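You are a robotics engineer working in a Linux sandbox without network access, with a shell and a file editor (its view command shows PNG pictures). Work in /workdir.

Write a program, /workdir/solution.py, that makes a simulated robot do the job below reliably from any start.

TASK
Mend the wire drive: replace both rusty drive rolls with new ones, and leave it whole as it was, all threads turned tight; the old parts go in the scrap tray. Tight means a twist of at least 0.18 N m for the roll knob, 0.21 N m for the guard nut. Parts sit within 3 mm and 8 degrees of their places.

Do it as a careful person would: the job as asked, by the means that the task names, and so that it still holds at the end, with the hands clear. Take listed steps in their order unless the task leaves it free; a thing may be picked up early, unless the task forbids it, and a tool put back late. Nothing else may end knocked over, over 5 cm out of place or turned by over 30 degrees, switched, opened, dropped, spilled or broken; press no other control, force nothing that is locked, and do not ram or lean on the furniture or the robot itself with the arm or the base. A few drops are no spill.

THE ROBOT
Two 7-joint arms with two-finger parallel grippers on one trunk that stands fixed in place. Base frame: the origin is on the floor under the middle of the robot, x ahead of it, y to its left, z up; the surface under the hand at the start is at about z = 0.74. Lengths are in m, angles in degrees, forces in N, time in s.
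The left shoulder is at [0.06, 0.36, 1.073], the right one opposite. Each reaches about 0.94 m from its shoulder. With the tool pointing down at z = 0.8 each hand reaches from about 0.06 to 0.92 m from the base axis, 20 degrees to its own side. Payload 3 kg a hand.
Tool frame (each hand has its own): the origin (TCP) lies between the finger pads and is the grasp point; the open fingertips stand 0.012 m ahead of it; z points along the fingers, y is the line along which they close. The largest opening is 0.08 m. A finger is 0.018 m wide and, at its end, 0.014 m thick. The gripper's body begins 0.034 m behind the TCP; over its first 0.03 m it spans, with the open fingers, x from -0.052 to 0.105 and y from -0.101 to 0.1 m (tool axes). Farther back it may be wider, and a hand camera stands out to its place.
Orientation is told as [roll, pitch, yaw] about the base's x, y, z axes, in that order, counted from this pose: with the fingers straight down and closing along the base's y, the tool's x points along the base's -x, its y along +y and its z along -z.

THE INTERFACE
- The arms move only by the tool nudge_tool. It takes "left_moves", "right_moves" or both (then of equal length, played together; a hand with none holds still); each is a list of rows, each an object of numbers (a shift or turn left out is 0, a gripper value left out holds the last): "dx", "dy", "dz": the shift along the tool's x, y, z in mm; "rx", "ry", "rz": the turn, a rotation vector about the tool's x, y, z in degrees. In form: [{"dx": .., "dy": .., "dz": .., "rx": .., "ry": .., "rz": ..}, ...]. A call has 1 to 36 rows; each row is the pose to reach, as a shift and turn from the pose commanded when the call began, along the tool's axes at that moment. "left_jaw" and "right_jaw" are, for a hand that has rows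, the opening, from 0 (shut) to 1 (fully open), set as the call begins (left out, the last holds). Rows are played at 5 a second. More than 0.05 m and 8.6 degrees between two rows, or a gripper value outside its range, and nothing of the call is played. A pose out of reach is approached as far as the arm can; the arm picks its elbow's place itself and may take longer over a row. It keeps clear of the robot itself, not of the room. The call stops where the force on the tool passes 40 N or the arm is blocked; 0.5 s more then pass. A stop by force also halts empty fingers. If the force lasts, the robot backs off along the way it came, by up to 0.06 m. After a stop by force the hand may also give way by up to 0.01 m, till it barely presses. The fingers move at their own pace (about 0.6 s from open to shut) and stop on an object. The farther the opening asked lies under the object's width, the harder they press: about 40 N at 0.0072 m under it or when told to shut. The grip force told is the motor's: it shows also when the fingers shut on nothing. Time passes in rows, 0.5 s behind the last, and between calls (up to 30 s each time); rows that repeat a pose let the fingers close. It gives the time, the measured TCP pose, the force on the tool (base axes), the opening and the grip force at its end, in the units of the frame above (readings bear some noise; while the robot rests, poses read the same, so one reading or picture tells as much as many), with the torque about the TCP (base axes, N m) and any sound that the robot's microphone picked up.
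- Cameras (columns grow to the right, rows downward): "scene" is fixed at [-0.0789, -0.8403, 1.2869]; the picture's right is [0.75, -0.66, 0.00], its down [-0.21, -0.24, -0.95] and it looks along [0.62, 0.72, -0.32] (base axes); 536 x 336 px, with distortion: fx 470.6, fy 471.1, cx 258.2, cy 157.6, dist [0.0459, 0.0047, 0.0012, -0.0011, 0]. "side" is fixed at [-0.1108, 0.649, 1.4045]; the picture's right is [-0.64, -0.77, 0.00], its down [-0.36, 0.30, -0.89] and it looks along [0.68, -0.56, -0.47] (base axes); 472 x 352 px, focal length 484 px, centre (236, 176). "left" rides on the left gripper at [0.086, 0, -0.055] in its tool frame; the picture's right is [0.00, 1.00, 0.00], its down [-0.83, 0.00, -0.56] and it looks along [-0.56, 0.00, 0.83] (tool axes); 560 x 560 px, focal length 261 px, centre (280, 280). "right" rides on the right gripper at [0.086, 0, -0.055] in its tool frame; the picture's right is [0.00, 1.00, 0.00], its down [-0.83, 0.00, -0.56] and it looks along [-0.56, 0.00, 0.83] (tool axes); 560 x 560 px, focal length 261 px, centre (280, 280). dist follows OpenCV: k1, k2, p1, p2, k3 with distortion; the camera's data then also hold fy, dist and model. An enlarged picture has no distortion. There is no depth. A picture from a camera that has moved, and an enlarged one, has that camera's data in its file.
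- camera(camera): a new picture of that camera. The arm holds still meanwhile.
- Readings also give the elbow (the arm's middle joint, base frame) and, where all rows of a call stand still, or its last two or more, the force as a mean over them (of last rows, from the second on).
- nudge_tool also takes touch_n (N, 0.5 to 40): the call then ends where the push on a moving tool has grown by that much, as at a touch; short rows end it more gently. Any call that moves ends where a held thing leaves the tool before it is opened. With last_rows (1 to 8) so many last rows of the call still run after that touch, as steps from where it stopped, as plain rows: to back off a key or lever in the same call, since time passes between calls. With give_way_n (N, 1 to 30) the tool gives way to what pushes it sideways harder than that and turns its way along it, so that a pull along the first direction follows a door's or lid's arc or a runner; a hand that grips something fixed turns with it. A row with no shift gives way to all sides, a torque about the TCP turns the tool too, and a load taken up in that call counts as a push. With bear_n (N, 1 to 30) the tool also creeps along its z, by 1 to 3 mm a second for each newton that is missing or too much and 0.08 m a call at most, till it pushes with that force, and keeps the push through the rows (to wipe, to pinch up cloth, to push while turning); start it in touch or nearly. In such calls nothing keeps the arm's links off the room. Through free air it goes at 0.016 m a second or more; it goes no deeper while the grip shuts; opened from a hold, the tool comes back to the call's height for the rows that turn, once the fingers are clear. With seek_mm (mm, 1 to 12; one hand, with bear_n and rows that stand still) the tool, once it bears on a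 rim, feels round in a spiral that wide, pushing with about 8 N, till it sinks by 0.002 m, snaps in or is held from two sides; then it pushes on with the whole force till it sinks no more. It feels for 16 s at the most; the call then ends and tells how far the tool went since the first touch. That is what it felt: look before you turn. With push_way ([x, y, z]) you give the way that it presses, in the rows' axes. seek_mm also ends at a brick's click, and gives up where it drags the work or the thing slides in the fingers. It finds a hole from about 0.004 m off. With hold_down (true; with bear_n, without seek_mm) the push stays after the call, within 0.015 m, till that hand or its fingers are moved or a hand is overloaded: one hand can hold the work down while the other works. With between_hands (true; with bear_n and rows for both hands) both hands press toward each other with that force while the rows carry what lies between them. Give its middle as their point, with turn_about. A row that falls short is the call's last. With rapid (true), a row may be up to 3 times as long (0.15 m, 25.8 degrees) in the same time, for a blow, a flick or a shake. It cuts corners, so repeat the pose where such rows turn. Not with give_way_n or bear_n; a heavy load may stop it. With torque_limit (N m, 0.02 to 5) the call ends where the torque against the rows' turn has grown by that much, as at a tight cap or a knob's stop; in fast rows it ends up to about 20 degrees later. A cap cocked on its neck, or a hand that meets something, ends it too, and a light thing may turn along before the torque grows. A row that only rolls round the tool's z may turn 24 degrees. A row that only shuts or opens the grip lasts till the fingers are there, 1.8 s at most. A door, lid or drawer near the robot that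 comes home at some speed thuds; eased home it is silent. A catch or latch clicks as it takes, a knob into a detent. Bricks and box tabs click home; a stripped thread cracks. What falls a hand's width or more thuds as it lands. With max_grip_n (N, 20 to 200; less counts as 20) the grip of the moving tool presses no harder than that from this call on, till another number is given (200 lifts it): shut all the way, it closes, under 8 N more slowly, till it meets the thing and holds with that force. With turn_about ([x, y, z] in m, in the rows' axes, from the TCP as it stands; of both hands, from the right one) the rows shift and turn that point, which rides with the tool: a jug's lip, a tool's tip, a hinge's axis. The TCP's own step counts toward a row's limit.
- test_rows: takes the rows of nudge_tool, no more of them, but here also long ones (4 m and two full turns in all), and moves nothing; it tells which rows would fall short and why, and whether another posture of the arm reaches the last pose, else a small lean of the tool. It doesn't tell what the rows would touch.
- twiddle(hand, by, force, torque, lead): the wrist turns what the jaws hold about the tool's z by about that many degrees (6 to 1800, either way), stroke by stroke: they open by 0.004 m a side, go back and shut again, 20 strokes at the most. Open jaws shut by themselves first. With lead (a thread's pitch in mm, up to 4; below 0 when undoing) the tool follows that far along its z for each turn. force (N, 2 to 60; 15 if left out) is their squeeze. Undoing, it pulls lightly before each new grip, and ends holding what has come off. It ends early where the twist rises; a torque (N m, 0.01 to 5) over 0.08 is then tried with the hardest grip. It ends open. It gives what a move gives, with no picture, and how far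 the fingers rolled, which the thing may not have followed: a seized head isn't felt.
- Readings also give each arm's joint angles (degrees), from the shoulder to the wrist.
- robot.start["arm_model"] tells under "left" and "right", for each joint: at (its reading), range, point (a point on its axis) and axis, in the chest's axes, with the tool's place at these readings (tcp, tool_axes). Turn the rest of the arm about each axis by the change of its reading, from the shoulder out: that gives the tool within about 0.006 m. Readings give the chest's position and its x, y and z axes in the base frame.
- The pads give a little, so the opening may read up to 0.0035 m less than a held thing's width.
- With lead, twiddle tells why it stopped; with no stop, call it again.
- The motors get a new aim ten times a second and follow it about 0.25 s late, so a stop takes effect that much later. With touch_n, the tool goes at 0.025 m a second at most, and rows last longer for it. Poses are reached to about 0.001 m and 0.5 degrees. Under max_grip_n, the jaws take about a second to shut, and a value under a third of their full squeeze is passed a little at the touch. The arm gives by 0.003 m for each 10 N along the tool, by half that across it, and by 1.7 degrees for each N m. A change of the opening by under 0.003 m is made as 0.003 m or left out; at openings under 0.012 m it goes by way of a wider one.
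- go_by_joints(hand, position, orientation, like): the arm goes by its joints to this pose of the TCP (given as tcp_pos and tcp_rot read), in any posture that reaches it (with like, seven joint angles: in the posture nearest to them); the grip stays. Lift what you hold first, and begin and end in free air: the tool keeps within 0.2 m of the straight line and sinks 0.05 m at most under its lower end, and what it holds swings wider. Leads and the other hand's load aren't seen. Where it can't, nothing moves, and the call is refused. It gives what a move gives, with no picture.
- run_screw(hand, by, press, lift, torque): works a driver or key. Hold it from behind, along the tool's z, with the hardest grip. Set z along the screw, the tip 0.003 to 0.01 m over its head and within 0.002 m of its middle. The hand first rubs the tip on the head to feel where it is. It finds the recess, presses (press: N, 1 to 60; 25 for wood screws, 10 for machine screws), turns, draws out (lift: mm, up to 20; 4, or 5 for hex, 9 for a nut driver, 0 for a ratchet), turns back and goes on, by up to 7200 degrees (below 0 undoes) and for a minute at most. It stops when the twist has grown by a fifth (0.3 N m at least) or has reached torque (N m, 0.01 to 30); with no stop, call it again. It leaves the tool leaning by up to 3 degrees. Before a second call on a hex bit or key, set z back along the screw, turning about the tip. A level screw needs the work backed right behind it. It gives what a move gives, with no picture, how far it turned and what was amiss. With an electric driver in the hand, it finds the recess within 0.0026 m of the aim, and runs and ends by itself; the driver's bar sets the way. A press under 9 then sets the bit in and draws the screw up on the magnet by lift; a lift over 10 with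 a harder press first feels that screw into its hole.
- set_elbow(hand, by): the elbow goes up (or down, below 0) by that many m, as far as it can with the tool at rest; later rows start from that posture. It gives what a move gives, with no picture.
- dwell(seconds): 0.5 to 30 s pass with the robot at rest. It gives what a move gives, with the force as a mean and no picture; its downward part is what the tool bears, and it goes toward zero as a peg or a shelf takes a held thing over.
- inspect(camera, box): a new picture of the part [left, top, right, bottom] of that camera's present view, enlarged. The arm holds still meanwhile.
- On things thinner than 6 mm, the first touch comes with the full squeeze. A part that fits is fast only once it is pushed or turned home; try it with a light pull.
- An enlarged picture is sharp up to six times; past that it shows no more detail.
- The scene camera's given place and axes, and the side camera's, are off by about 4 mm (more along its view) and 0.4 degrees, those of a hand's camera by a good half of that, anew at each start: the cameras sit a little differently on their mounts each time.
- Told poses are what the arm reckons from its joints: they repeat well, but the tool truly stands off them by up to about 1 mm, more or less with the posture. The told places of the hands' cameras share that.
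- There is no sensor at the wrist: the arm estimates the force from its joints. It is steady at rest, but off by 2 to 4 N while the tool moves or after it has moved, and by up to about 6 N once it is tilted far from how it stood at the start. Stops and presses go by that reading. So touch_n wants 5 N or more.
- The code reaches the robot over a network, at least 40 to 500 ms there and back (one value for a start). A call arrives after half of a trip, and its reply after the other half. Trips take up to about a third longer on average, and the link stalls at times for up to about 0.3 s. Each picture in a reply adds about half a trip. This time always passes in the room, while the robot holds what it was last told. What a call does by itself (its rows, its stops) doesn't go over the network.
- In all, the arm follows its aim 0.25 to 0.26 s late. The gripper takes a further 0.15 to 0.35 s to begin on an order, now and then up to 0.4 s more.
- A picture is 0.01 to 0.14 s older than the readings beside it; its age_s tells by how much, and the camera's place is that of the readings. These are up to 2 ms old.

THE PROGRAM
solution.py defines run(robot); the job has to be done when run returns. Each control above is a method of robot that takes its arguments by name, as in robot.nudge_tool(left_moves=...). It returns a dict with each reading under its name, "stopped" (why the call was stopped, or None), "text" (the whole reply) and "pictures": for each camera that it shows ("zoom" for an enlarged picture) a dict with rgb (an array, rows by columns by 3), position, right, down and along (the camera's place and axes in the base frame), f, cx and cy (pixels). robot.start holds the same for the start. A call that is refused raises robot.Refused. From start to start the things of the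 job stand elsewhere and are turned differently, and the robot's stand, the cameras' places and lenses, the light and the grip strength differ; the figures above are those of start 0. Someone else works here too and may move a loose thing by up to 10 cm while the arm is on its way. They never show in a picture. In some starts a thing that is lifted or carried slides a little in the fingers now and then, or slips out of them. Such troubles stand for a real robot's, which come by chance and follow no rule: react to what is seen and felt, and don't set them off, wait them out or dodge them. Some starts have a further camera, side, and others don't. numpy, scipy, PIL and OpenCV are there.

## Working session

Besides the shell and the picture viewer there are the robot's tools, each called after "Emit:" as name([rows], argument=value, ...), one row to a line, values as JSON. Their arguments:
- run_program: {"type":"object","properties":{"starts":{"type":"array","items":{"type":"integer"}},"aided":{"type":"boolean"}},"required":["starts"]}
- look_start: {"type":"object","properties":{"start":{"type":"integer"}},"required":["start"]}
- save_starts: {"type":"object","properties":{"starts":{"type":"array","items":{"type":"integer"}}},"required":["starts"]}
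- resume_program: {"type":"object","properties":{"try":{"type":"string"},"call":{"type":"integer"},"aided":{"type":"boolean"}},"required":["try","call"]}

Start 0 reads:
clock: 0.0
left_tcp_pos: [0.5202, 0.1864, 1.0476]
left_tcp_rot: [0.0, 0.1, 0.0]
left_wrist_force: [0.0, 0.0, 0.0]
left_wrist_torque: [0.0, 0.0, 0.0]
left_opening: 0.08
left_grasp_force: 0.0
left_joint angles: [15.6, -7.9, 4.9, 131.3, 0.9, 56.7, 20.0]
left_elbow: [0.0948, 0.343, 1.3971]
right_tcp_pos: [0.5786, -0.2814, 1.1175]
right_tcp_rot: [0.0, 0.0, 0.0]
right_wrist_force: [0.0, 0.0, 0.0]
right_wrist_torque: [0.0, 0.0, 0.0]
right_opening: 0.08
right_grasp_force: 0.1
right_joint angles: [5.3, -5.8, 3.2, 118.3, 0.4, 67.5, 8.3]
right_elbow: [0.109, -0.3509, 1.3961]
chest position: [-0.0, 0.0, 1.0731]
chest axes: [[1.0, 0.0, 0.0], [0.0, 1.0, 0.0], [0.0, 0.0, 1.0]]
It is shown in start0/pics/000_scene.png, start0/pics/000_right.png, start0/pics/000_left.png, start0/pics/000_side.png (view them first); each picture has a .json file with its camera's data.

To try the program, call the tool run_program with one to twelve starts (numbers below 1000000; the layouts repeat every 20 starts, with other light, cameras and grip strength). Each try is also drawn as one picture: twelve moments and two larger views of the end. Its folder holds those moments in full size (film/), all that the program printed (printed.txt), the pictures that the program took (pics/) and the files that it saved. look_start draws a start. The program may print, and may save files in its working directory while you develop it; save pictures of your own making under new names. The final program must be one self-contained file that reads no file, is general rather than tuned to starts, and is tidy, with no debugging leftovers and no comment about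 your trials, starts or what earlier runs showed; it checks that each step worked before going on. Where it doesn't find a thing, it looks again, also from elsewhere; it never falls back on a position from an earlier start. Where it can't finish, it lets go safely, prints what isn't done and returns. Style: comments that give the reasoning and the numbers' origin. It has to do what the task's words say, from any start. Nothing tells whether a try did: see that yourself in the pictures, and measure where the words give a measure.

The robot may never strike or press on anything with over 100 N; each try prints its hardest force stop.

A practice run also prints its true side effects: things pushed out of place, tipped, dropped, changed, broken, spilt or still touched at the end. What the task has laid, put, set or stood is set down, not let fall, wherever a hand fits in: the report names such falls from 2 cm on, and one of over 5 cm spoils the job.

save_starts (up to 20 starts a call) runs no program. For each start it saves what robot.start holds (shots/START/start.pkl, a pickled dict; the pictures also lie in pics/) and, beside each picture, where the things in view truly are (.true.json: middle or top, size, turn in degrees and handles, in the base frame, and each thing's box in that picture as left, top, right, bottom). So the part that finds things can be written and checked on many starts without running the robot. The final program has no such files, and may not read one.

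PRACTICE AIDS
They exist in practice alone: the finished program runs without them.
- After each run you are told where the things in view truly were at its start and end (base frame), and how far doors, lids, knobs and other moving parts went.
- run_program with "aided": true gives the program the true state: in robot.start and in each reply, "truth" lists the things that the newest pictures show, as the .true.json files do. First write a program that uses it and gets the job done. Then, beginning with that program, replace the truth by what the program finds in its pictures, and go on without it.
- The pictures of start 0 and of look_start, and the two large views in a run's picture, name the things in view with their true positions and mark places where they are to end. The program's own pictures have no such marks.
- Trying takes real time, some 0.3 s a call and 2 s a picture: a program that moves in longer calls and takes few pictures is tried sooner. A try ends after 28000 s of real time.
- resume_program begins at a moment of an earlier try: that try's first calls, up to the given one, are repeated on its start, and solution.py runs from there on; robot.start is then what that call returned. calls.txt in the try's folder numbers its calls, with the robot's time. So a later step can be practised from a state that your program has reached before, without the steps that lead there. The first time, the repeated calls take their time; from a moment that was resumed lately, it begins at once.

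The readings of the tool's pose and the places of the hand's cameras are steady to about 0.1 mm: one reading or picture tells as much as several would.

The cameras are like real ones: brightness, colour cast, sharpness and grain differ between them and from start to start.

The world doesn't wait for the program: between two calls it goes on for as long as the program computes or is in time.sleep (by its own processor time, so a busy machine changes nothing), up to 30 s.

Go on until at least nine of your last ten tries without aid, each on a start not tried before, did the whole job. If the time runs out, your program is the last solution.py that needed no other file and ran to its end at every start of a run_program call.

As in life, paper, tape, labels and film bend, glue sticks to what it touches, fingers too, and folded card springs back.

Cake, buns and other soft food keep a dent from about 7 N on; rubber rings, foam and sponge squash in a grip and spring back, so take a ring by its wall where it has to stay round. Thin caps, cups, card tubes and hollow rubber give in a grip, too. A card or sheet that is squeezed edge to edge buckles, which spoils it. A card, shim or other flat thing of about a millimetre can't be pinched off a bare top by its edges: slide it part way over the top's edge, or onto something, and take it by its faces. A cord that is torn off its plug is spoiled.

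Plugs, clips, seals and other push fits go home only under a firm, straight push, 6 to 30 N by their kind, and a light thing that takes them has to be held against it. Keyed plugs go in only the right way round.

```bash
cd /workdir; ls -laR . | head -50; cat start0/pics/*.json; nproc; free -g; python3 -V
```

```text
.:
total 16
drwxr-xr-x  4 agent agent 4096 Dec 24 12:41 .
drwxr-xr-x 22 root  root  4096 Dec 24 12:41 ..
drwxr-xr-x  2 agent agent 4096 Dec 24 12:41 pics
drwxr-xr-x  3 agent agent 4096 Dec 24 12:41 start0

./pics:
total 8
drwxr-xr-x 2 agent agent 4096 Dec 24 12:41 .
drwxr-xr-x 4 agent agent 4096 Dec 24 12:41 ..

./start0:
total 12
drwxr-xr-x 3 agent agent 4096 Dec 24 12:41 .
drwxr-xr-x 4 agent agent 4096 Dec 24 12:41 ..
drwxr-xr-x 2 agent agent 4096 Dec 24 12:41 pics

./start0/pics:
total 1392
drwxr-xr-x 2 agent agent   4096 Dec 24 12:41 .
drwxr-xr-x 3 agent agent   4096 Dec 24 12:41 ..
-rw-r--r-- 1 agent agent    193 Jan  1  1970 000_left.json
-rw-r--r-- 1 agent agent 406746 Jan  1  1970 000_left.png
-rw-r--r-- 1 agent agent    196 Jan  1  1970 000_right.json
-rw-r--r-- 1 agent agent 451650 Jan  1  1970 000_right.png
-rw-r--r-- 1 agent agent    277 Jan  1  1970 000_scene.json
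-rw-r--r-- 1 agent agent 260946 Jan  1  1970 000_scene.png
-rw-r--r-- 1 agent agent    197 Jan  1  1970 000_side.json
-rw-r--r-- 1 agent agent 272658 Jan  1  1970 000_side.png
{"position": [0.4353, 0.1868, 1.1027], "right": [-0.0, 1.0, 0.0007], "down": [0.8283, -0.0005, 0.5603], "along": [0.5603, 0.0006, -0.8283], "f": 261.0, "cx": 280.0, "cy": 280.0, "age_s": 0.068}{"position": [0.4928, -0.2819, 1.1723], "right": [0.0006, 1.0, 0.0008], "down": [0.8271, -0.0009, 0.5619], "along": [0.5619, 0.0003, -0.8271], "f": 261.0, "cx": 280.0, "cy": 280.0, "age_s": 0.071}{"position": [-0.0789, -0.8403, 1.2869], "right": [0.7547, -0.656, 0.0], "down": [-0.2097, -0.2412, -0.9475], "along": [0.6216, 0.7152, -0.3196], "f": 470.6, "cx": 258.2, "cy": 157.6, "fy": 471.1, "dist": [0.0459, 0.0047, 0.0012, -0.0011, 0], "model": "radial", "age_s": 0.096}{"position": [-0.1108, 0.649, 1.4045], "right": [-0.6369, -0.7709, 0.0], "down": [-0.3589, 0.2965, -0.885], "along": [0.6823, -0.5637, -0.4655], "f": 483.6, "cx": 236.0, "cy": 176.0, "age_s": 0.09}2
               total        used        free      shared  buff/cache   available
Mem:               3           0           3           0           0           3
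Swap:              0           0           0
Python 3.13.15
```

View /workdir/start0/pics/000_scene.png

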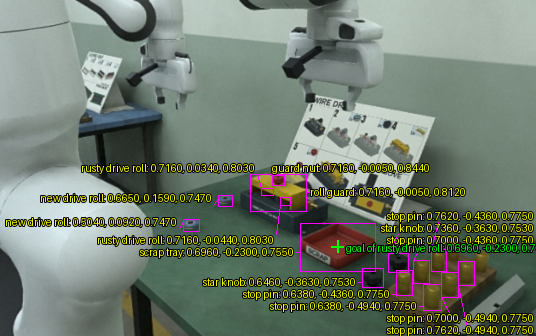

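View /workdir/start0/pics/000_right.png

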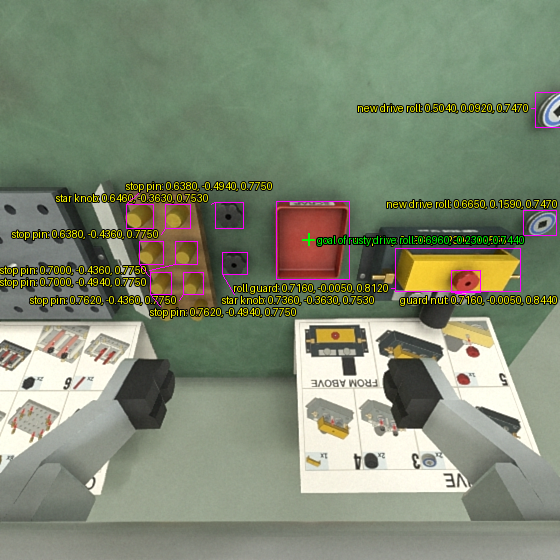

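View /workdir/start0/pics/000_left.png

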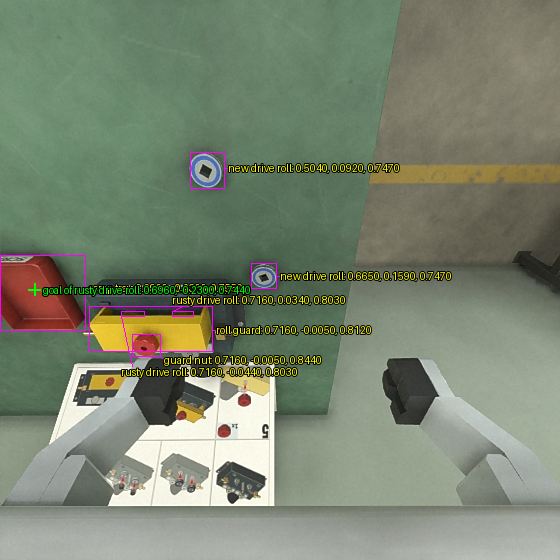

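View /workdir/start0/pics/000_side.png

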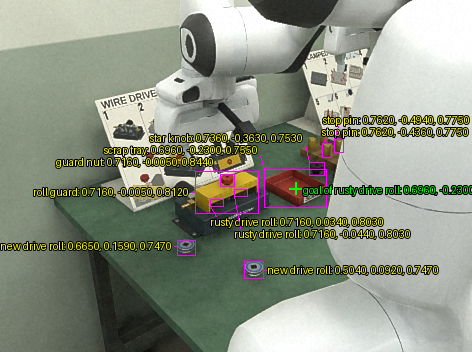

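Emit:
save_starts(starts=[0,1,2,3,4,5,6,7,8,9,10,11,12,13,14,15,16,17,18,19])

```text
shots/0: start.pkl, pics/000_scene.true.json, pics/000_right.true.json, pics/000_left.true.json, pics/000_side.true.json
shots/1: start.pkl, pics/000_scene.true.json, pics/000_right.true.json, pics/000_left.true.json, pics/000_side.true.json
shots/2: start.pkl, pics/000_scene.true.json, pics/000_right.true.json, pics/000_left.true.json, pics/000_side.true.json
shots/3: start.pkl, pics/000_scene.true.json, pics/000_right.true.json, pics/000_left.true.json, pics/000_side.true.json
shots/4: start.pkl, pics/000_scene.true.json, pics/000_right.true.json, pics/000_left.true.json, pics/000_side.true.json
shots/5: start.pkl, pics/000_scene.true.json, pics/000_right.true.json, pics/000_left.true.json, pics/000_side.true.json
shots/6: start.pkl, pics/000_scene.true.json, pics/000_right.true.json, pics/000_left.true.json, pics/000_side.true.json
shots/7: start.pkl, pics/000_scene.true.json, pics/000_right.true.json, pics/000_left.true.json, pics/000_side.true.json
shots/8: start.pkl, pics/000_scene.true.json, pics/000_right.true.json, pics/000_left.true.json, pics/000_side.true.json
shots/9: start.pkl, pics/000_scene.true.json, pics/000_right.true.json, pics/000_left.true.json, pics/000_side.true.json
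shots/10: start.pkl, pics/000_scene.true.json, pics/000_right.true.json, pics/000_left.true.json, pics/000_side.true.json
shots/11: start.pkl, pics/000_scene.true.json, pics/000_right.true.json, pics/000_left.true.json, pics/000_side.true.json
shots/12: start.pkl, pics/000_scene.true.json, pics/000_right.true.json, pics/000_left.true.json, pics/000_side.true.json
shots/13: start.pkl, pics/000_scene.true.json, pics/000_right.true.json, pics/000_left.true.json, pics/000_side.true.json
shots/14: start.pkl, pics/000_scene.true.json, pics/000_right.true.json, pics/000_left.true.json, pics/000_side.true.json
shots/15: start.pkl, pics/000_scene.true.json, pics/000_right.true.json, pics/000_left.true.json, pics/000_side.true.json
shots/16: start.pkl, pics/000_scene.true.json, pics/000_right.true.json, pics/000_left.true.json, pics/000_side.true.json
shots/17: start.pkl, pics/000_scene.true.json, pics/000_right.true.json, pics/000_left.true.json, pics/000_side.true.json
shots/18: start.pkl, pics/000_scene.true.json, pics/000_right.true.json, pics/000_left.true.json, pics/000_side.true.json
shots/19: start.pkl, pics/000_scene.true.json, pics/000_right.true.json, pics/000_left.true.json, pics/000_side.true.json
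```

```bash
cd /workdir; ls shots/0 shots/0/pics; cat shots/0/pics/000_right.true.json; echo; python3 -c "
import pickle
d=pickle.load(open('shots/0/start.pkl','rb'))
for k,v in d.items():
    if k!='pictures': print(k,':',v)
for k,v in d['pictures'].items(): print(k,{a:(b if a!='rgb' else b.shape) for a,b in v.items()})
"; pip list 2>/dev/null
```

```text
shots/0:
pics
start.pkl

shots/0/pics:
000_left.json
000_left.png
000_left.true.json
000_right.json
000_right.png
000_right.true.json
000_scene.json
000_scene.png
000_scene.true.json
000_side.json
000_side.png
000_side.true.json
{"time_s": 0.0, "things": [{"name": "new drive roll", "centre": [0.665, 0.159, 0.747], "size": [0.04, 0.04, 0.014], "yaw": -159.0, "tilt": 0, "foot_top_z": [0.74, 0.754], "box": [523, 210, 556, 235]}, {"name": "new drive roll", "centre": [0.504, 0.092, 0.747], "size": [0.04, 0.04, 0.014], "yaw": 149.0, "tilt": 0, "foot_top_z": [0.74, 0.754], "box": [535, 92, 560, 127]}, {"name": "roll guard", "centre": [0.716, -0.005, 0.812], "size": [0.156, 0.055, 0.044], "yaw": -90.0, "tilt": 0, "foot_top_z": [0.79, 0.834], "box": [395, 248, 520, 291]}, {"name": "guard nut", "centre": [0.716, -0.005, 0.844], "size": [0.033, 0.033, 0.02], "yaw": -90.0, "tilt": 0, "foot_top_z": [0.834, 0.854], "box": [451, 270, 480, 292]}, {"name": "rusty drive roll", "centre": [0.716, 0.034, 0.803], "size": [0.04, 0.04, 0.014], "yaw": -90.0, "tilt": 0, "foot_top_z": [0.796, 0.81]}, {"name": "rusty drive roll", "centre": [0.716, -0.044, 0.803], "size": [0.04, 0.04, 0.014], "yaw": -90.0, "tilt": 0, "foot_top_z": [0.796, 0.81]}, {"name": "scrap tray", "top": [0.696, -0.23, 0.744], "size": [0.106, 0.126], "yaw": -90.0}, {"name": "star knob", "centre": [0.646, -0.363, 0.753], "size": [0.041, 0.041, 0.027], "yaw": -90.0, "tilt": 0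, "foot_top_z": [0.74, 0.767], "box": [215, 202, 243, 228]}, {"name": "stop pin", "centre": [0.638, -0.436, 0.775], "size": [0.025, 0.025, 0.058], "yaw": -90.0, "tilt": 0, "foot_top_z": [0.746, 0.804], "box": [165, 204, 190, 228]}, {"name": "stop pin", "centre": [0.7, -0.436, 0.775], "size": [0.025, 0.025, 0.058], "yaw": -90.0, "tilt": 0, "foot_top_z": [0.746, 0.804], "box": [175, 241, 197, 264]}, {"name": "scrap tray", "centre": [0.696, -0.23, 0.755], "size": [0.115, 0.135, 0.03], "yaw": -90.0, "tilt": 0, "foot_top_z": [0.74, 0.77], "box": [276, 201, 349, 279]}, {"name": "star knob", "centre": [0.736, -0.363, 0.753], "size": [0.041, 0.041, 0.027], "yaw": -90.0, "tilt": 0, "foot_top_z": [0.74, 0.767], "box": [222, 252, 247, 274]}, {"name": "stop pin", "centre": [0.638, -0.494, 0.775], "size": [0.025, 0.025, 0.058], "yaw": -90.0, "tilt": 0, "foot_top_z": [0.746, 0.804], "box": [126, 204, 153, 228]}, {"name": "stop pin", "centre": [0.762, -0.436, 0.775], "size": [0.025, 0.025, 0.058], "yaw": -90.0, "tilt": 0, "foot_top_z": [0.746, 0.804], "box": [183, 272, 203, 294]}, {"name": "stop pin", "centre": [0.7, -0.494, 0.775], "size": [0.025, 0.025, 0.058], "yaw": -90.0, "tilt": 0, "foot_top_z": [0.746, 0.804], "box": [139, 241, 163, 264]}, {"name": "stop pin", "centre": [0.762, -0.494, 0.775], "size": [0.025, 0.025, 0.058], "yaw": -90.0, "tilt": 0, "foot_top_z": [0.746, 0.804], "box": [150, 272, 171, 294]}]}
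stopped : None
text : clock: 0.0
left_tcp_pos: [0.5202, 0.1864, 1.0476]
left_tcp_rot: [0.0, 0.1, 0.0]
left_wrist_force: [0.0, 0.0, 0.0]
left_wrist_torque: [0.0, 0.0, 0.0]
left_opening: 0.08
left_grasp_force: 0.0
left_joint angles: [15.6, -7.9, 4.9, 131.3, 0.9, 56.7, 20.0]
left_elbow: [0.0948, 0.343, 1.3971]
right_tcp_pos: [0.5786, -0.2814, 1.1175]
right_tcp_rot: [0.0, 0.0, 0.0]
right_wrist_force: [0.0, 0.0, 0.0]
right_wrist_torque: [0.0, 0.0, 0.0]
right_opening: 0.08
right_grasp_force: 0.1
right_joint angles: [5.3, -5.8, 3.2, 118.3, 0.4, 67.5, 8.3]
right_elbow: [0.109, -0.3509, 1.3961]
chest position: [-0.0, 0.0, 1.0731]
chest axes: [[1.0, 0.0, 0.0], [0.0, 1.0, 0.0], [0.0, 0.0, 1.0]]
clock : 0.0
left_tcp_pos : [0.5202, 0.1864, 1.0476]
left_tcp_rot : [0.0, 0.1, 0.0]
left_wrist_force : [0.0, 0.0, 0.0]
left_wrist_torque : [0.0, 0.0, 0.0]
left_opening : 0.08
left_grasp_force : 0.0
left_joint angles : [15.6, -7.9, 4.9, 131.3, 0.9, 56.7, 20.0]
left_elbow : [0.0948, 0.343, 1.3971]
right_tcp_pos : [0.5786, -0.2814, 1.1175]
right_tcp_rot : [0.0, 0.0, 0.0]
right_wrist_force : [0.0, 0.0, 0.0]
right_wrist_torque : [0.0, 0.0, 0.0]
right_opening : 0.08
right_grasp_force : 0.1
right_joint angles : [5.3, -5.8, 3.2, 118.3, 0.4, 67.5, 8.3]
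right_elbow : [0.109, -0.3509, 1.3961]
chest position : [-0.0, 0.0, 1.0731]
chest axes : [[1.0, 0.0, 0.0], [0.0, 1.0, 0.0], [0.0, 0.0, 1.0]]
arm_model : {'left': {'at': [15.61, -7.91, 4.9, 131.28, 0.87, 56.73, 20.0], 'range': [[-164.0, 164.0], [-99.0, 99.0], [-164.0, 164.0], [6.0, 174.0], [-164.0, 164.0], [-33.0, 179.0], [-209.0, 119.0]], 'point': [[0.06, 0.36, 0.0], [0.06, 0.36, 0.0], [0.0181, 0.3717, 0.313], [0.0946, 0.343, 0.3243], [0.4381, 0.2166, 0.1818], [0.4381, 0.2166, 0.1818], [0.5206, 0.1865, 0.0746]], 'axis': [[0.0, 0.0, -1.0], [0.2691, 0.9631, 0.0], [0.1325, -0.037, -0.9905], [0.3496, 0.9368, 0.0118], [-0.7844, 0.2858, 0.5505], [0.3417, 0.9398, -0.001], [0.0024, 0.0002, 1.0]], 'slides': [False, False, False, False, False, False, False], 'tcp': [0.5203, 0.1865, -0.0254], 'tool_axes': [[-1.0, -0.0003, 0.0024], [-0.0003, 1.0, -0.0002], [-0.0024, -0.0002, -1.0]]}, 'right': {'at': [5.27, -5.78, 3.22, 118.33, 0.36, 67.46, 8.34], 'range': [[-164.0, 164.0], [-99.0, 99.0], [-164.0, 164.0], [6.0, 174.0], [-164.0, 164.0], [-33.0, 179.0], [-209.0, 119.0]], 'point': [[0.06, -0.36, 0.0], [0.06, -0.36, 0.0], [0.0283, -0.3629, 0.3144], [0.1095, -0.3508, 0.3227], [0.4916, -0.2943, 0.2516], [0.4916, -0.2943, 0.2516], [0.5786, -0.2815, 0.1445]], 'axis': [[0.0, 0.0, 1.0], [-0.0919, 0.9958, 0.0], [-0.1003, -0.0093, 0.9949], [-0.1473, 0.9891, -0.0056], [0.9137, 0.1339, -0.3836], [-0.145, 0.9894, 0.0002], [-0.0004, 0.0001, -1.0]], 'slides': [False, False, False, False, False, False, False], 'tcp': [0.5786, -0.2815, 0.0445], 'tool_axes': [[-1.0, 0.0002, 0.0004], [0.0002, 1.0, 0.0001], [-0.0004, 0.0001, -1.0]]}}
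scene {'position': array([-0.0789, -0.8403,  1.2869]), 'right': array([ 0.7547, -0.656 ,  0.    ]), 'down': array([-0.2097, -0.2412, -0.9475]), 'along': array([ 0.6216,  0.7152, -0.3196]), 'f': 470.6, 'cx': 258.2, 'cy': 157.6, 'fy': 471.1, 'dist': array([ 0.0459,  0.0047,  0.0012, -0.0011,  0.    ]), 'model': 'radial', 'age_s': 0.096, 'rgb': (336, 536, 3)}
right {'position': array([ 0.4928, -0.2819,  1.1723]), 'right': array([6.e-04, 1.e+00, 8.e-04]), 'down': array([ 0.8271, -0.0009,  0.5619]), 'along': array([ 5.619e-01,  3.000e-04, -8.271e-01]), 'f': 261.0, 'cx': 280.0, 'cy': 280.0, 'age_s': 0.071, 'rgb': (560, 560, 3)}
left {'position': array([0.4353, 0.1868, 1.1027]), 'right': array([-0.e+00,  1.e+00,  7.e-04]), 'down': array([ 8.283e-01, -5.000e-04,  5.603e-01]), 'along': array([ 5.603e-01,  6.000e-04, -8.283e-01]), 'f': 261.0, 'cx': 280.0, 'cy': 280.0, 'age_s': 0.068, 'rgb': (560, 560, 3)}
side {'position': array([-0.1108,  0.649 ,  1.4045]), 'right': array([-0.6369, -0.7709,  0.    ]), 'down': array([-0.3589,  0.2965, -0.885 ]), 'along': array([ 0.6823, -0.5637, -0.4655]), 'f': 483.6, 'cx': 236.0, 'cy': 176.0, 'age_s': 0.09, 'rgb': (352, 472, 3)}
```

```bash
cd /workdir; mkdir -p dev v; cat > dev/summ.py <<'E'
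import json,glob,pickle,sys
for s in range(20):
    d=pickle.load(open(f'shots/{s}/start.pkl','rb'))
    seen={}
    for f in glob.glob(f'shots/{s}/pics/*.true.json'):
        for t in json.load(open(f))['things']:
            if 'centre' in t: seen[(t['name'],tuple(t['centre']))]=t
    print('==',s,list(d['pictures']),d['left_tcp_pos'],d['left_tcp_rot'],d['right_tcp_pos'],d['right_tcp_rot'],d['chest position'])
    oth=set()
    for k,t in sorted(seen.items()):
        if any(w in k[0] for w in ['roll','guard','scrap']): print('   ',k,t['size'],t['yaw'],t['tilt'])
        else: oth.add(k[0])
    print('    others',oth)
E
python3 dev/summ.py
python3 -c "
from PIL import Image
for cam in ['left','right']:
  for b in range(2):
    W=Image.new('RGB',(5*400,2*400))
    for i in range(10):
        W.paste(Image.open(f'shots/{b*10+i}/pics/000_{cam}.png').resize((400,400)),((i%5)*400,(i//5)*400))
    W.save(f'v/{cam}{b}.png')
W=Image.new('RGB',(4*536,5*336))
for i in range(20): W.paste(Image.open(f'shots/{i}/pics/000_scene.png'),((i%4)*536,(i//4)*336))
W.save('v/scene.png')
"
```

```text
== 0 ['scene', 'right', 'left', 'side'] [0.5202, 0.1864, 1.0476] [0.0, 0.1, 0.0] [0.5786, -0.2814, 1.1175] [0.0, 0.0, 0.0] [-0.0, 0.0, 1.0731]
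    ('guard nut', (0.716, -0.005, 0.844)) [0.033, 0.033, 0.02] -90.0 0
    ('new drive roll', (0.504, 0.092, 0.747)) [0.04, 0.04, 0.014] 149.0 0
    ('new drive roll', (0.665, 0.159, 0.747)) [0.04, 0.04, 0.014] -159.0 0
    ('roll guard', (0.716, -0.005, 0.812)) [0.156, 0.055, 0.044] -90.0 0
    ('rusty drive roll', (0.716, -0.044, 0.803)) [0.04, 0.04, 0.014] -90.0 0
    ('rusty drive roll', (0.716, 0.034, 0.803)) [0.04, 0.04, 0.014] -90.0 0
    ('scrap tray', (0.696, -0.23, 0.755)) [0.115, 0.135, 0.03] -90.0 0
    others {'stop pin', 'star knob'}
== 1 ['scene', 'right', 'left', 'side'] [0.5351, 0.1948, 1.1117] [0.0, 0.1, 0.0] [0.5151, -0.2426, 1.103] [0.0, 0.1, 0.1] [-0.0, -0.0, 1.073]
    ('guard nut', (0.666, -0.005, 0.844)) [0.033, 0.033, 0.02] -90.0 0
    ('new drive roll', (0.598, 0.189, 0.747)) [0.04, 0.04, 0.014] 21.0 0
    ('new drive roll', (0.773, 0.145, 0.747)) [0.04, 0.04, 0.014] -171.0 0
    ('roll guard', (0.666, -0.005, 0.812)) [0.156, 0.055, 0.044] -90.0 0
    ('rusty drive roll', (0.666, -0.044, 0.803)) [0.04, 0.04, 0.014] -90.0 0
    ('rusty drive roll', (0.666, 0.034, 0.803)) [0.04, 0.04, 0.014] -90.0 0
    ('scrap tray', (0.646, -0.23, 0.755)) [0.115, 0.135, 0.03] -90.0 0
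    others {'stop pin', 'star knob'}
== 2 ['scene', 'right', 'left', 'side'] [0.5089, 0.1742, 1.1338] [0.0, 0.0, 0.0] [0.5149, -0.2175, 1.1065] [0.0, 0.0, 0.0] [-0.0001, 0.0003, 1.0732]
    ('guard nut', (0.666, -0.005, 0.844)) [0.033, 0.033, 0.02] -90.0 0
    ('new drive roll', (0.517, -0.011, 0.747)) [0.04, 0.04, 0.014] 3.0 0
    ('new drive roll', (0.677, 0.234, 0.747)) [0.04, 0.04, 0.014] 9.0 0
    ('roll guard', (0.666, -0.005, 0.812)) [0.156, 0.055, 0.044] -90.0 0
    ('rusty drive roll', (0.666, -0.044, 0.803)) [0.04, 0.04, 0.014] -90.0 0
    ('rusty drive roll', (0.666, 0.034, 0.803)) [0.04, 0.04, 0.014] -90.0 0
    ('scrap tray', (0.646, -0.23, 0.755)) [0.115, 0.135, 0.03] -90.0 0
    others {'stop pin', 'star knob'}
== 3 ['scene', 'right', 'left', 'side'] [0.6036, 0.2439, 1.0961] [0.0, 0.0, 0.0] [0.6515, -0.2279, 1.0925] [0.0, 0.0, 0.0] [0.0, 0.0, 1.0729]
    ('guard nut', (0.666, -0.005, 0.844)) [0.033, 0.033, 0.02] -90.0 0
    ('new drive roll', (0.47, 0.163, 0.747)) [0.04, 0.04, 0.014] -19.0 0
    ('new drive roll', (0.556, -0.002, 0.747)) [0.04, 0.04, 0.014] -168.0 0
    ('roll guard', (0.666, -0.005, 0.812)) [0.156, 0.055, 0.044] -90.0 0
    ('rusty drive roll', (0.666, -0.044, 0.803)) [0.04, 0.04, 0.014] -90.0 0
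    ('rusty drive roll', (0.666, 0.034, 0.803)) [0.04, 0.04, 0.014] -90.0 0
    ('scrap tray', (0.646, -0.23, 0.755)) [0.115, 0.135, 0.03] -90.0 0
    others {'stop pin', 'star knob'}
== 4 ['scene', 'right', 'left', 'side'] [0.5229, 0.2464, 1.0744] [0.0, 0.0, 0.0] [0.6563, -0.1703, 1.0847] [0.0, 0.0, 0.0] [-0.0, 0.0001, 1.073]
    ('guard nut', (0.716, 0.095, 0.844)) [0.033, 0.033, 0.02] -90.0 0
    ('new drive roll', (0.603, 0.275, 0.747)) [0.04, 0.04, 0.014] -63.0 0
    ('new drive roll', (0.698, 0.306, 0.747)) [0.04, 0.04, 0.014] -70.0 0
    ('roll guard', (0.716, 0.095, 0.812)) [0.156, 0.055, 0.044] -90.0 0
    ('rusty drive roll', (0.716, 0.056, 0.803)) [0.04, 0.04, 0.014] -90.0 0
    ('rusty drive roll', (0.716, 0.134, 0.803)) [0.04, 0.04, 0.014] -90.0 0
    ('scrap tray', (0.696, -0.13, 0.755)) [0.115, 0.135, 0.03] -90.0 0
    others {'stop pin', 'star knob'}
== 5 ['scene', 'right', 'left', 'side'] [0.6528, 0.2154, 1.1259] [0.0, 0.0, 0.0] [0.5357, -0.29, 1.062] [0.0, 0.0, 0.0] [0.0002, 0.0001, 1.0731]
    ('guard nut', (0.666, -0.055, 0.844)) [0.033, 0.033, 0.02] -90.0 0
    ('new drive roll', (0.544, -0.016, 0.747)) [0.04, 0.04, 0.014] -119.0 0
    ('new drive roll', (0.614, 0.171, 0.747)) [0.04, 0.04, 0.014] -90.0 0
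    ('roll guard', (0.666, -0.055, 0.812)) [0.156, 0.055, 0.044] -90.0 0
    ('rusty drive roll', (0.666, -0.094, 0.803)) [0.04, 0.04, 0.014] -90.0 0
    ('rusty drive roll', (0.666, -0.016, 0.803)) [0.04, 0.04, 0.014] -90.0 0
    ('scrap tray', (0.646, -0.28, 0.755)) [0.115, 0.135, 0.03] -90.0 0
    others {'stop pin', 'star knob'}
== 6 ['scene', 'right', 'left', 'side'] [0.5701, 0.3758, 1.0647] [0.0, 0.1, 0.1] [0.5331, -0.1616, 1.0733] [0.0, 0.0, 0.0] [0.0002, -0.0, 1.0731]
    ('guard nut', (0.666, 0.095, 0.844)) [0.033, 0.033, 0.02] -90.0 0
    ('new drive roll', (0.598, 0.26, 0.747)) [0.04, 0.04, 0.014] -103.0 0
    ('new drive roll', (0.688, 0.3, 0.747)) [0.04, 0.04, 0.014] 90.0 0
    ('roll guard', (0.666, 0.095, 0.812)) [0.156, 0.055, 0.044] -90.0 0
    ('rusty drive roll', (0.666, 0.056, 0.803)) [0.04, 0.04, 0.014] -90.0 0
    ('rusty drive roll', (0.666, 0.134, 0.803)) [0.04, 0.04, 0.014] -90.0 0
    ('scrap tray', (0.646, -0.13, 0.755)) [0.115, 0.135, 0.03] -90.0 0
    others {'stop pin', 'star knob'}
== 7 ['scene', 'right', 'left', 'side'] [0.6007, 0.2161, 1.1226] [0.0, 0.0, 0.0] [0.5217, -0.2856, 1.1078] [0.0, 0.0, 0.0] [-0.0, -0.0001, 1.0732]
    ('guard nut', (0.766, -0.055, 0.844)) [0.033, 0.033, 0.02] -90.0 0
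    ('new drive roll', (0.692, 0.121, 0.747)) [0.04, 0.04, 0.014] -151.0 0
    ('new drive roll', (0.777, 0.15, 0.747)) [0.04, 0.04, 0.014] 8.0 0
    ('roll guard', (0.766, -0.055, 0.812)) [0.156, 0.055, 0.044] -90.0 0
    ('rusty drive roll', (0.766, -0.094, 0.803)) [0.04, 0.04, 0.014] -90.0 0
    ('rusty drive roll', (0.766, -0.016, 0.803)) [0.04, 0.04, 0.014] -90.0 0
    ('scrap tray', (0.746, -0.28, 0.755)) [0.115, 0.135, 0.03] -90.0 0
    others {'stop pin', 'star knob'}
== 8 ['scene', 'right', 'left', 'side'] [0.6237, 0.1919, 1.0337] [0.0, 0.0, 0.0] [0.4784, -0.1967, 1.1287] [0.0, 0.0, 0.1] [-0.0, -0.0, 1.0729]
    ('guard nut', (0.666, -0.005, 0.844)) [0.033, 0.033, 0.02] -90.0 0
    ('new drive roll', (0.557, 0.049, 0.747)) [0.04, 0.04, 0.014] 100.0 0
    ('new drive roll', (0.647, 0.188, 0.747)) [0.04, 0.04, 0.014] 161.0 0
    ('roll guard', (0.666, -0.005, 0.812)) [0.156, 0.055, 0.044] -90.0 0
    ('rusty drive roll', (0.666, -0.044, 0.803)) [0.04, 0.04, 0.014] -90.0 0
    ('rusty drive roll', (0.666, 0.034, 0.803)) [0.04, 0.04, 0.014] -90.0 0
    ('scrap tray', (0.646, -0.23, 0.755)) [0.115, 0.135, 0.03] -90.0 0
    others {'wire drive leaflet', 'stop pin', 'star knob'}
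== 9 ['scene', 'right', 'left', 'side'] [0.6443, 0.1984, 1.0917] [0.0, 0.0, 0.1] [0.5991, -0.2346, 1.1097] [0.0, 0.0, 0.0] [0.0001, -0.0001, 1.0729]
    ('guard nut', (0.766, -0.005, 0.844)) [0.033, 0.033, 0.02] -90.0 0
    ('new drive roll', (0.618, 0.184, 0.747)) [0.04, 0.04, 0.014] 31.0 0
    ('new drive roll', (0.814, 0.207, 0.747)) [0.04, 0.04, 0.014] 42.0 0
    ('roll guard', (0.766, -0.005, 0.812)) [0.156, 0.055, 0.044] -90.0 0
    ('rusty drive roll', (0.766, -0.044, 0.803)) [0.04, 0.04, 0.014] -90.0 0
    ('rusty drive roll', (0.766, 0.034, 0.803)) [0.04, 0.04, 0.014] -90.0 0
    ('scrap tray', (0.746, -0.23, 0.755)) [0.115, 0.135, 0.03] -90.0 0
    others {'stop pin', 'star knob'}
== 10 ['scene', 'right', 'left', 'side'] [0.6156, 0.1448, 1.037] [0.0, 0.0, 0.1] [0.481, -0.3176, 1.1046] [0.0, -0.1, -0.1] [-0.0002, -0.0002, 1.0729]
    ('guard nut', (0.716, -0.055, 0.844)) [0.033, 0.033, 0.02] -90.0 0
    ('new drive roll', (0.51, -0.061, 0.747)) [0.04, 0.04, 0.014] 21.0 0
    ('new drive roll', (0.67, 0.137, 0.747)) [0.04, 0.04, 0.014] 31.0 0
    ('roll guard', (0.716, -0.055, 0.812)) [0.156, 0.055, 0.044] -90.0 0
    ('rusty drive roll', (0.716, -0.094, 0.803)) [0.04, 0.04, 0.014] -90.0 0
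    ('rusty drive roll', (0.716, -0.016, 0.803)) [0.04, 0.04, 0.014] -90.0 0
    ('scrap tray', (0.696, -0.28, 0.755)) [0.115, 0.135, 0.03] -90.0 0
    others {'wire drive leaflet', 'stop pin', 'star knob'}
== 11 ['scene', 'right', 'left', 'side'] [0.6003, 0.3244, 1.0716] [0.1, 0.0, 0.0] [0.5615, -0.1624, 1.0387] [0.0, 0.0, 0.0] [0.0, -0.0001, 1.073]
    ('guard nut', (0.666, 0.095, 0.844)) [0.033, 0.033, 0.02] -90.0 0
    ('new drive roll', (0.578, -0.023, 0.747)) [0.04, 0.04, 0.014] -92.0 0
    ('new drive roll', (0.688, 0.297, 0.747)) [0.04, 0.04, 0.014] -54.0 0
    ('roll guard', (0.666, 0.095, 0.812)) [0.156, 0.055, 0.044] -90.0 0
    ('rusty drive roll', (0.666, 0.056, 0.803)) [0.04, 0.04, 0.014] -90.0 0
    ('rusty drive roll', (0.666, 0.134, 0.803)) [0.04, 0.04, 0.014] -90.0 0
    ('scrap tray', (0.646, -0.13, 0.755)) [0.115, 0.135, 0.03] -90.0 0
    others {'stop pin', 'star knob'}
== 12 ['scene', 'right', 'left', 'side'] [0.6381, 0.1809, 1.1269] [0.0, 0.0, 0.0] [0.4712, -0.2553, 1.0427] [0.0, -0.2, 0.0] [0.0, 0.0001, 1.073]
    ('guard nut', (0.766, -0.005, 0.844)) [0.033, 0.033, 0.02] -90.0 0
    ('new drive roll', (0.565, 0.148, 0.747)) [0.04, 0.04, 0.014] -77.0 0
    ('new drive roll', (0.586, -0.019, 0.747)) [0.04, 0.04, 0.014] -77.0 0
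    ('roll guard', (0.766, -0.005, 0.812)) [0.156, 0.055, 0.044] -90.0 0
    ('rusty drive roll', (0.766, -0.044, 0.803)) [0.04, 0.04, 0.014] -90.0 0
    ('rusty drive roll', (0.766, 0.034, 0.803)) [0.04, 0.04, 0.014] -90.0 0
    ('scrap tray', (0.746, -0.23, 0.755)) [0.115, 0.135, 0.03] -90.0 0
    others {'stop pin', 'star knob'}
== 13 ['scene', 'right', 'left', 'side'] [0.674, 0.186, 1.0846] [0.0, 0.0, 0.1] [0.5024, -0.3264, 1.0497] [0.0, 0.0, 0.0] [0.0001, -0.0001, 1.0731]
    ('guard nut', (0.716, -0.105, 0.844)) [0.033, 0.033, 0.02] -90.0 0
    ('new drive roll', (0.623, 0.067, 0.747)) [0.04, 0.04, 0.014] 82.0 0
    ('new drive roll', (0.701, 0.139, 0.747)) [0.04, 0.04, 0.014] -50.0 0
    ('roll guard', (0.716, -0.105, 0.812)) [0.156, 0.055, 0.044] -90.0 0
    ('rusty drive roll', (0.716, -0.144, 0.803)) [0.04, 0.04, 0.014] -90.0 0
    ('rusty drive roll', (0.716, -0.066, 0.803)) [0.04, 0.04, 0.014] -90.0 0
    ('scrap tray', (0.696, -0.33, 0.755)) [0.115, 0.135, 0.03] -90.0 0
    others {'stop pin', 'star knob'}
== 14 ['scene', 'right', 'left', 'side'] [0.5122, 0.2001, 1.0511] [0.0, 0.0, 0.0] [0.6113, -0.2932, 1.1195] [0.0, -0.1, 0.0] [-0.0001, -0.0001, 1.0729]
    ('guard nut', (0.666, -0.005, 0.844)) [0.033, 0.033, 0.02] -90.0 0
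    ('new drive roll', (0.544, 0.084, 0.747)) [0.04, 0.04, 0.014] -3.0 0
    ('new drive roll', (0.712, 0.2, 0.747)) [0.04, 0.04, 0.014] -143.0 0
    ('roll guard', (0.666, -0.005, 0.812)) [0.156, 0.055, 0.044] -90.0 0
    ('rusty drive roll', (0.666, -0.044, 0.803)) [0.04, 0.04, 0.014] -90.0 0
    ('rusty drive roll', (0.666, 0.034, 0.803)) [0.04, 0.04, 0.014] -90.0 0
    ('scrap tray', (0.646, -0.23, 0.755)) [0.115, 0.135, 0.03] -90.0 0
    others {'stop pin', 'star knob'}
== 15 ['scene', 'right', 'left', 'side'] [0.528, 0.2239, 1.0897] [-0.1, 0.0, 0.1] [0.4809, -0.2467, 1.1084] [0.0, 0.0, 0.0] [-0.0001, -0.0, 1.0732]
    ('guard nut', (0.666, -0.105, 0.844)) [0.033, 0.033, 0.02] -90.0 0
    ('new drive roll', (0.609, 0.141, 0.747)) [0.04, 0.04, 0.014] -108.0 0
    ('new drive roll', (0.775, 0.081, 0.747)) [0.04, 0.04, 0.014] -85.0 0
    ('roll guard', (0.666, -0.105, 0.812)) [0.156, 0.055, 0.044] -90.0 0
    ('rusty drive roll', (0.666, -0.144, 0.803)) [0.04, 0.04, 0.014] -90.0 0
    ('rusty drive roll', (0.666, -0.066, 0.803)) [0.04, 0.04, 0.014] -90.0 0
    ('scrap tray', (0.532, -0.017, 0.755)) [0.115, 0.135, 0.03] 46.0 0
    others {'star knob'}
== 16 ['scene', 'right', 'left', 'side'] [0.5564, 0.2105, 1.0721] [0.0, 0.0, 0.0] [0.5057, -0.3595, 1.0581] [0.0, 0.1, 0.0] [-0.0, -0.0, 1.073]
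    ('guard nut', (0.766, -0.105, 0.844)) [0.033, 0.033, 0.02] -90.0 0
    ('new drive roll', (0.638, 0.06, 0.747)) [0.04, 0.04, 0.014] 71.0 0
    ('new drive roll', (0.736, 0.132, 0.747)) [0.04, 0.04, 0.014] 66.0 0
    ('roll guard', (0.766, -0.105, 0.812)) [0.156, 0.055, 0.044] -90.0 0
    ('rusty drive roll', (0.766, -0.144, 0.803)) [0.04, 0.04, 0.014] -90.0 0
    ('rusty drive roll', (0.766, -0.066, 0.803)) [0.04, 0.04, 0.014] -90.0 0
    ('scrap tray', (0.746, -0.33, 0.755)) [0.115, 0.135, 0.03] -90.0 0
    others {'stop pin', 'star knob'}
== 17 ['scene', 'right', 'left', 'side'] [0.523, 0.1725, 1.1038] [0.0, 0.0, 0.0] [0.5866, -0.3736, 1.0924] [0.0, 0.0, 0.1] [0.0, -0.0, 1.0728]
    ('guard nut', (0.716, -0.055, 0.844)) [0.033, 0.033, 0.02] -90.0 0
    ('new drive roll', (0.586, -0.087, 0.747)) [0.04, 0.04, 0.014] 123.0 0
    ('new drive roll', (0.623, 0.048, 0.747)) [0.04, 0.04, 0.014] 26.0 0
    ('roll guard', (0.716, -0.055, 0.812)) [0.156, 0.055, 0.044] -90.0 0
    ('rusty drive roll', (0.716, -0.094, 0.803)) [0.04, 0.04, 0.014] -90.0 0
    ('rusty drive roll', (0.716, -0.016, 0.803)) [0.04, 0.04, 0.014] -90.0 0
    ('scrap tray', (0.696, -0.28, 0.755)) [0.115, 0.135, 0.03] -90.0 0
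    others {'stop pin', 'star knob'}
== 18 ['scene', 'right', 'left', 'side'] [0.4803, 0.2289, 1.0636] [0.0, 0.0, 0.0] [0.6265, -0.1954, 1.1249] [0.0, 0.1, 0.0] [0.0001, -0.0, 1.073]
    ('guard nut', (0.666, 0.095, 0.844)) [0.033, 0.033, 0.02] -90.0 0
    ('new drive roll', (0.538, 0.087, 0.747)) [0.04, 0.04, 0.014] 64.0 0
    ('new drive roll', (0.666, 0.343, 0.747)) [0.04, 0.04, 0.014] 37.0 0
    ('roll guard', (0.666, 0.095, 0.812)) [0.156, 0.055, 0.044] -90.0 0
    ('rusty drive roll', (0.666, 0.056, 0.803)) [0.04, 0.04, 0.014] -90.0 0
    ('rusty drive roll', (0.666, 0.134, 0.803)) [0.04, 0.04, 0.014] -90.0 0
    ('scrap tray', (0.646, -0.13, 0.755)) [0.115, 0.135, 0.03] -90.0 0
    others {'stop pin', 'star knob'}
== 19 ['scene', 'right', 'left', 'side'] [0.6073, 0.2694, 1.0566] [0.0, 0.0, 0.1] [0.527, -0.2949, 1.0705] [0.0, 0.1, 0.1] [-0.0001, 0.0002, 1.0728]
    ('guard nut', (0.666, -0.005, 0.844)) [0.033, 0.033, 0.02] -90.0 0
    ('new drive roll', (0.534, 0.172, 0.747)) [0.04, 0.04, 0.014] 120.0 0
    ('new drive roll', (0.678, 0.162, 0.747)) [0.04, 0.04, 0.014] 99.0 0
    ('roll guard', (0.666, -0.005, 0.812)) [0.156, 0.055, 0.044] -90.0 0
    ('rusty drive roll', (0.666, -0.044, 0.803)) [0.04, 0.04, 0.014] -90.0 0
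    ('rusty drive roll', (0.666, 0.034, 0.803)) [0.04, 0.04, 0.014] -90.0 0
    ('scrap tray', (0.646, -0.23, 0.755)) [0.115, 0.135, 0.03] -90.0 0
    others {'stop pin', 'star knob'}
```

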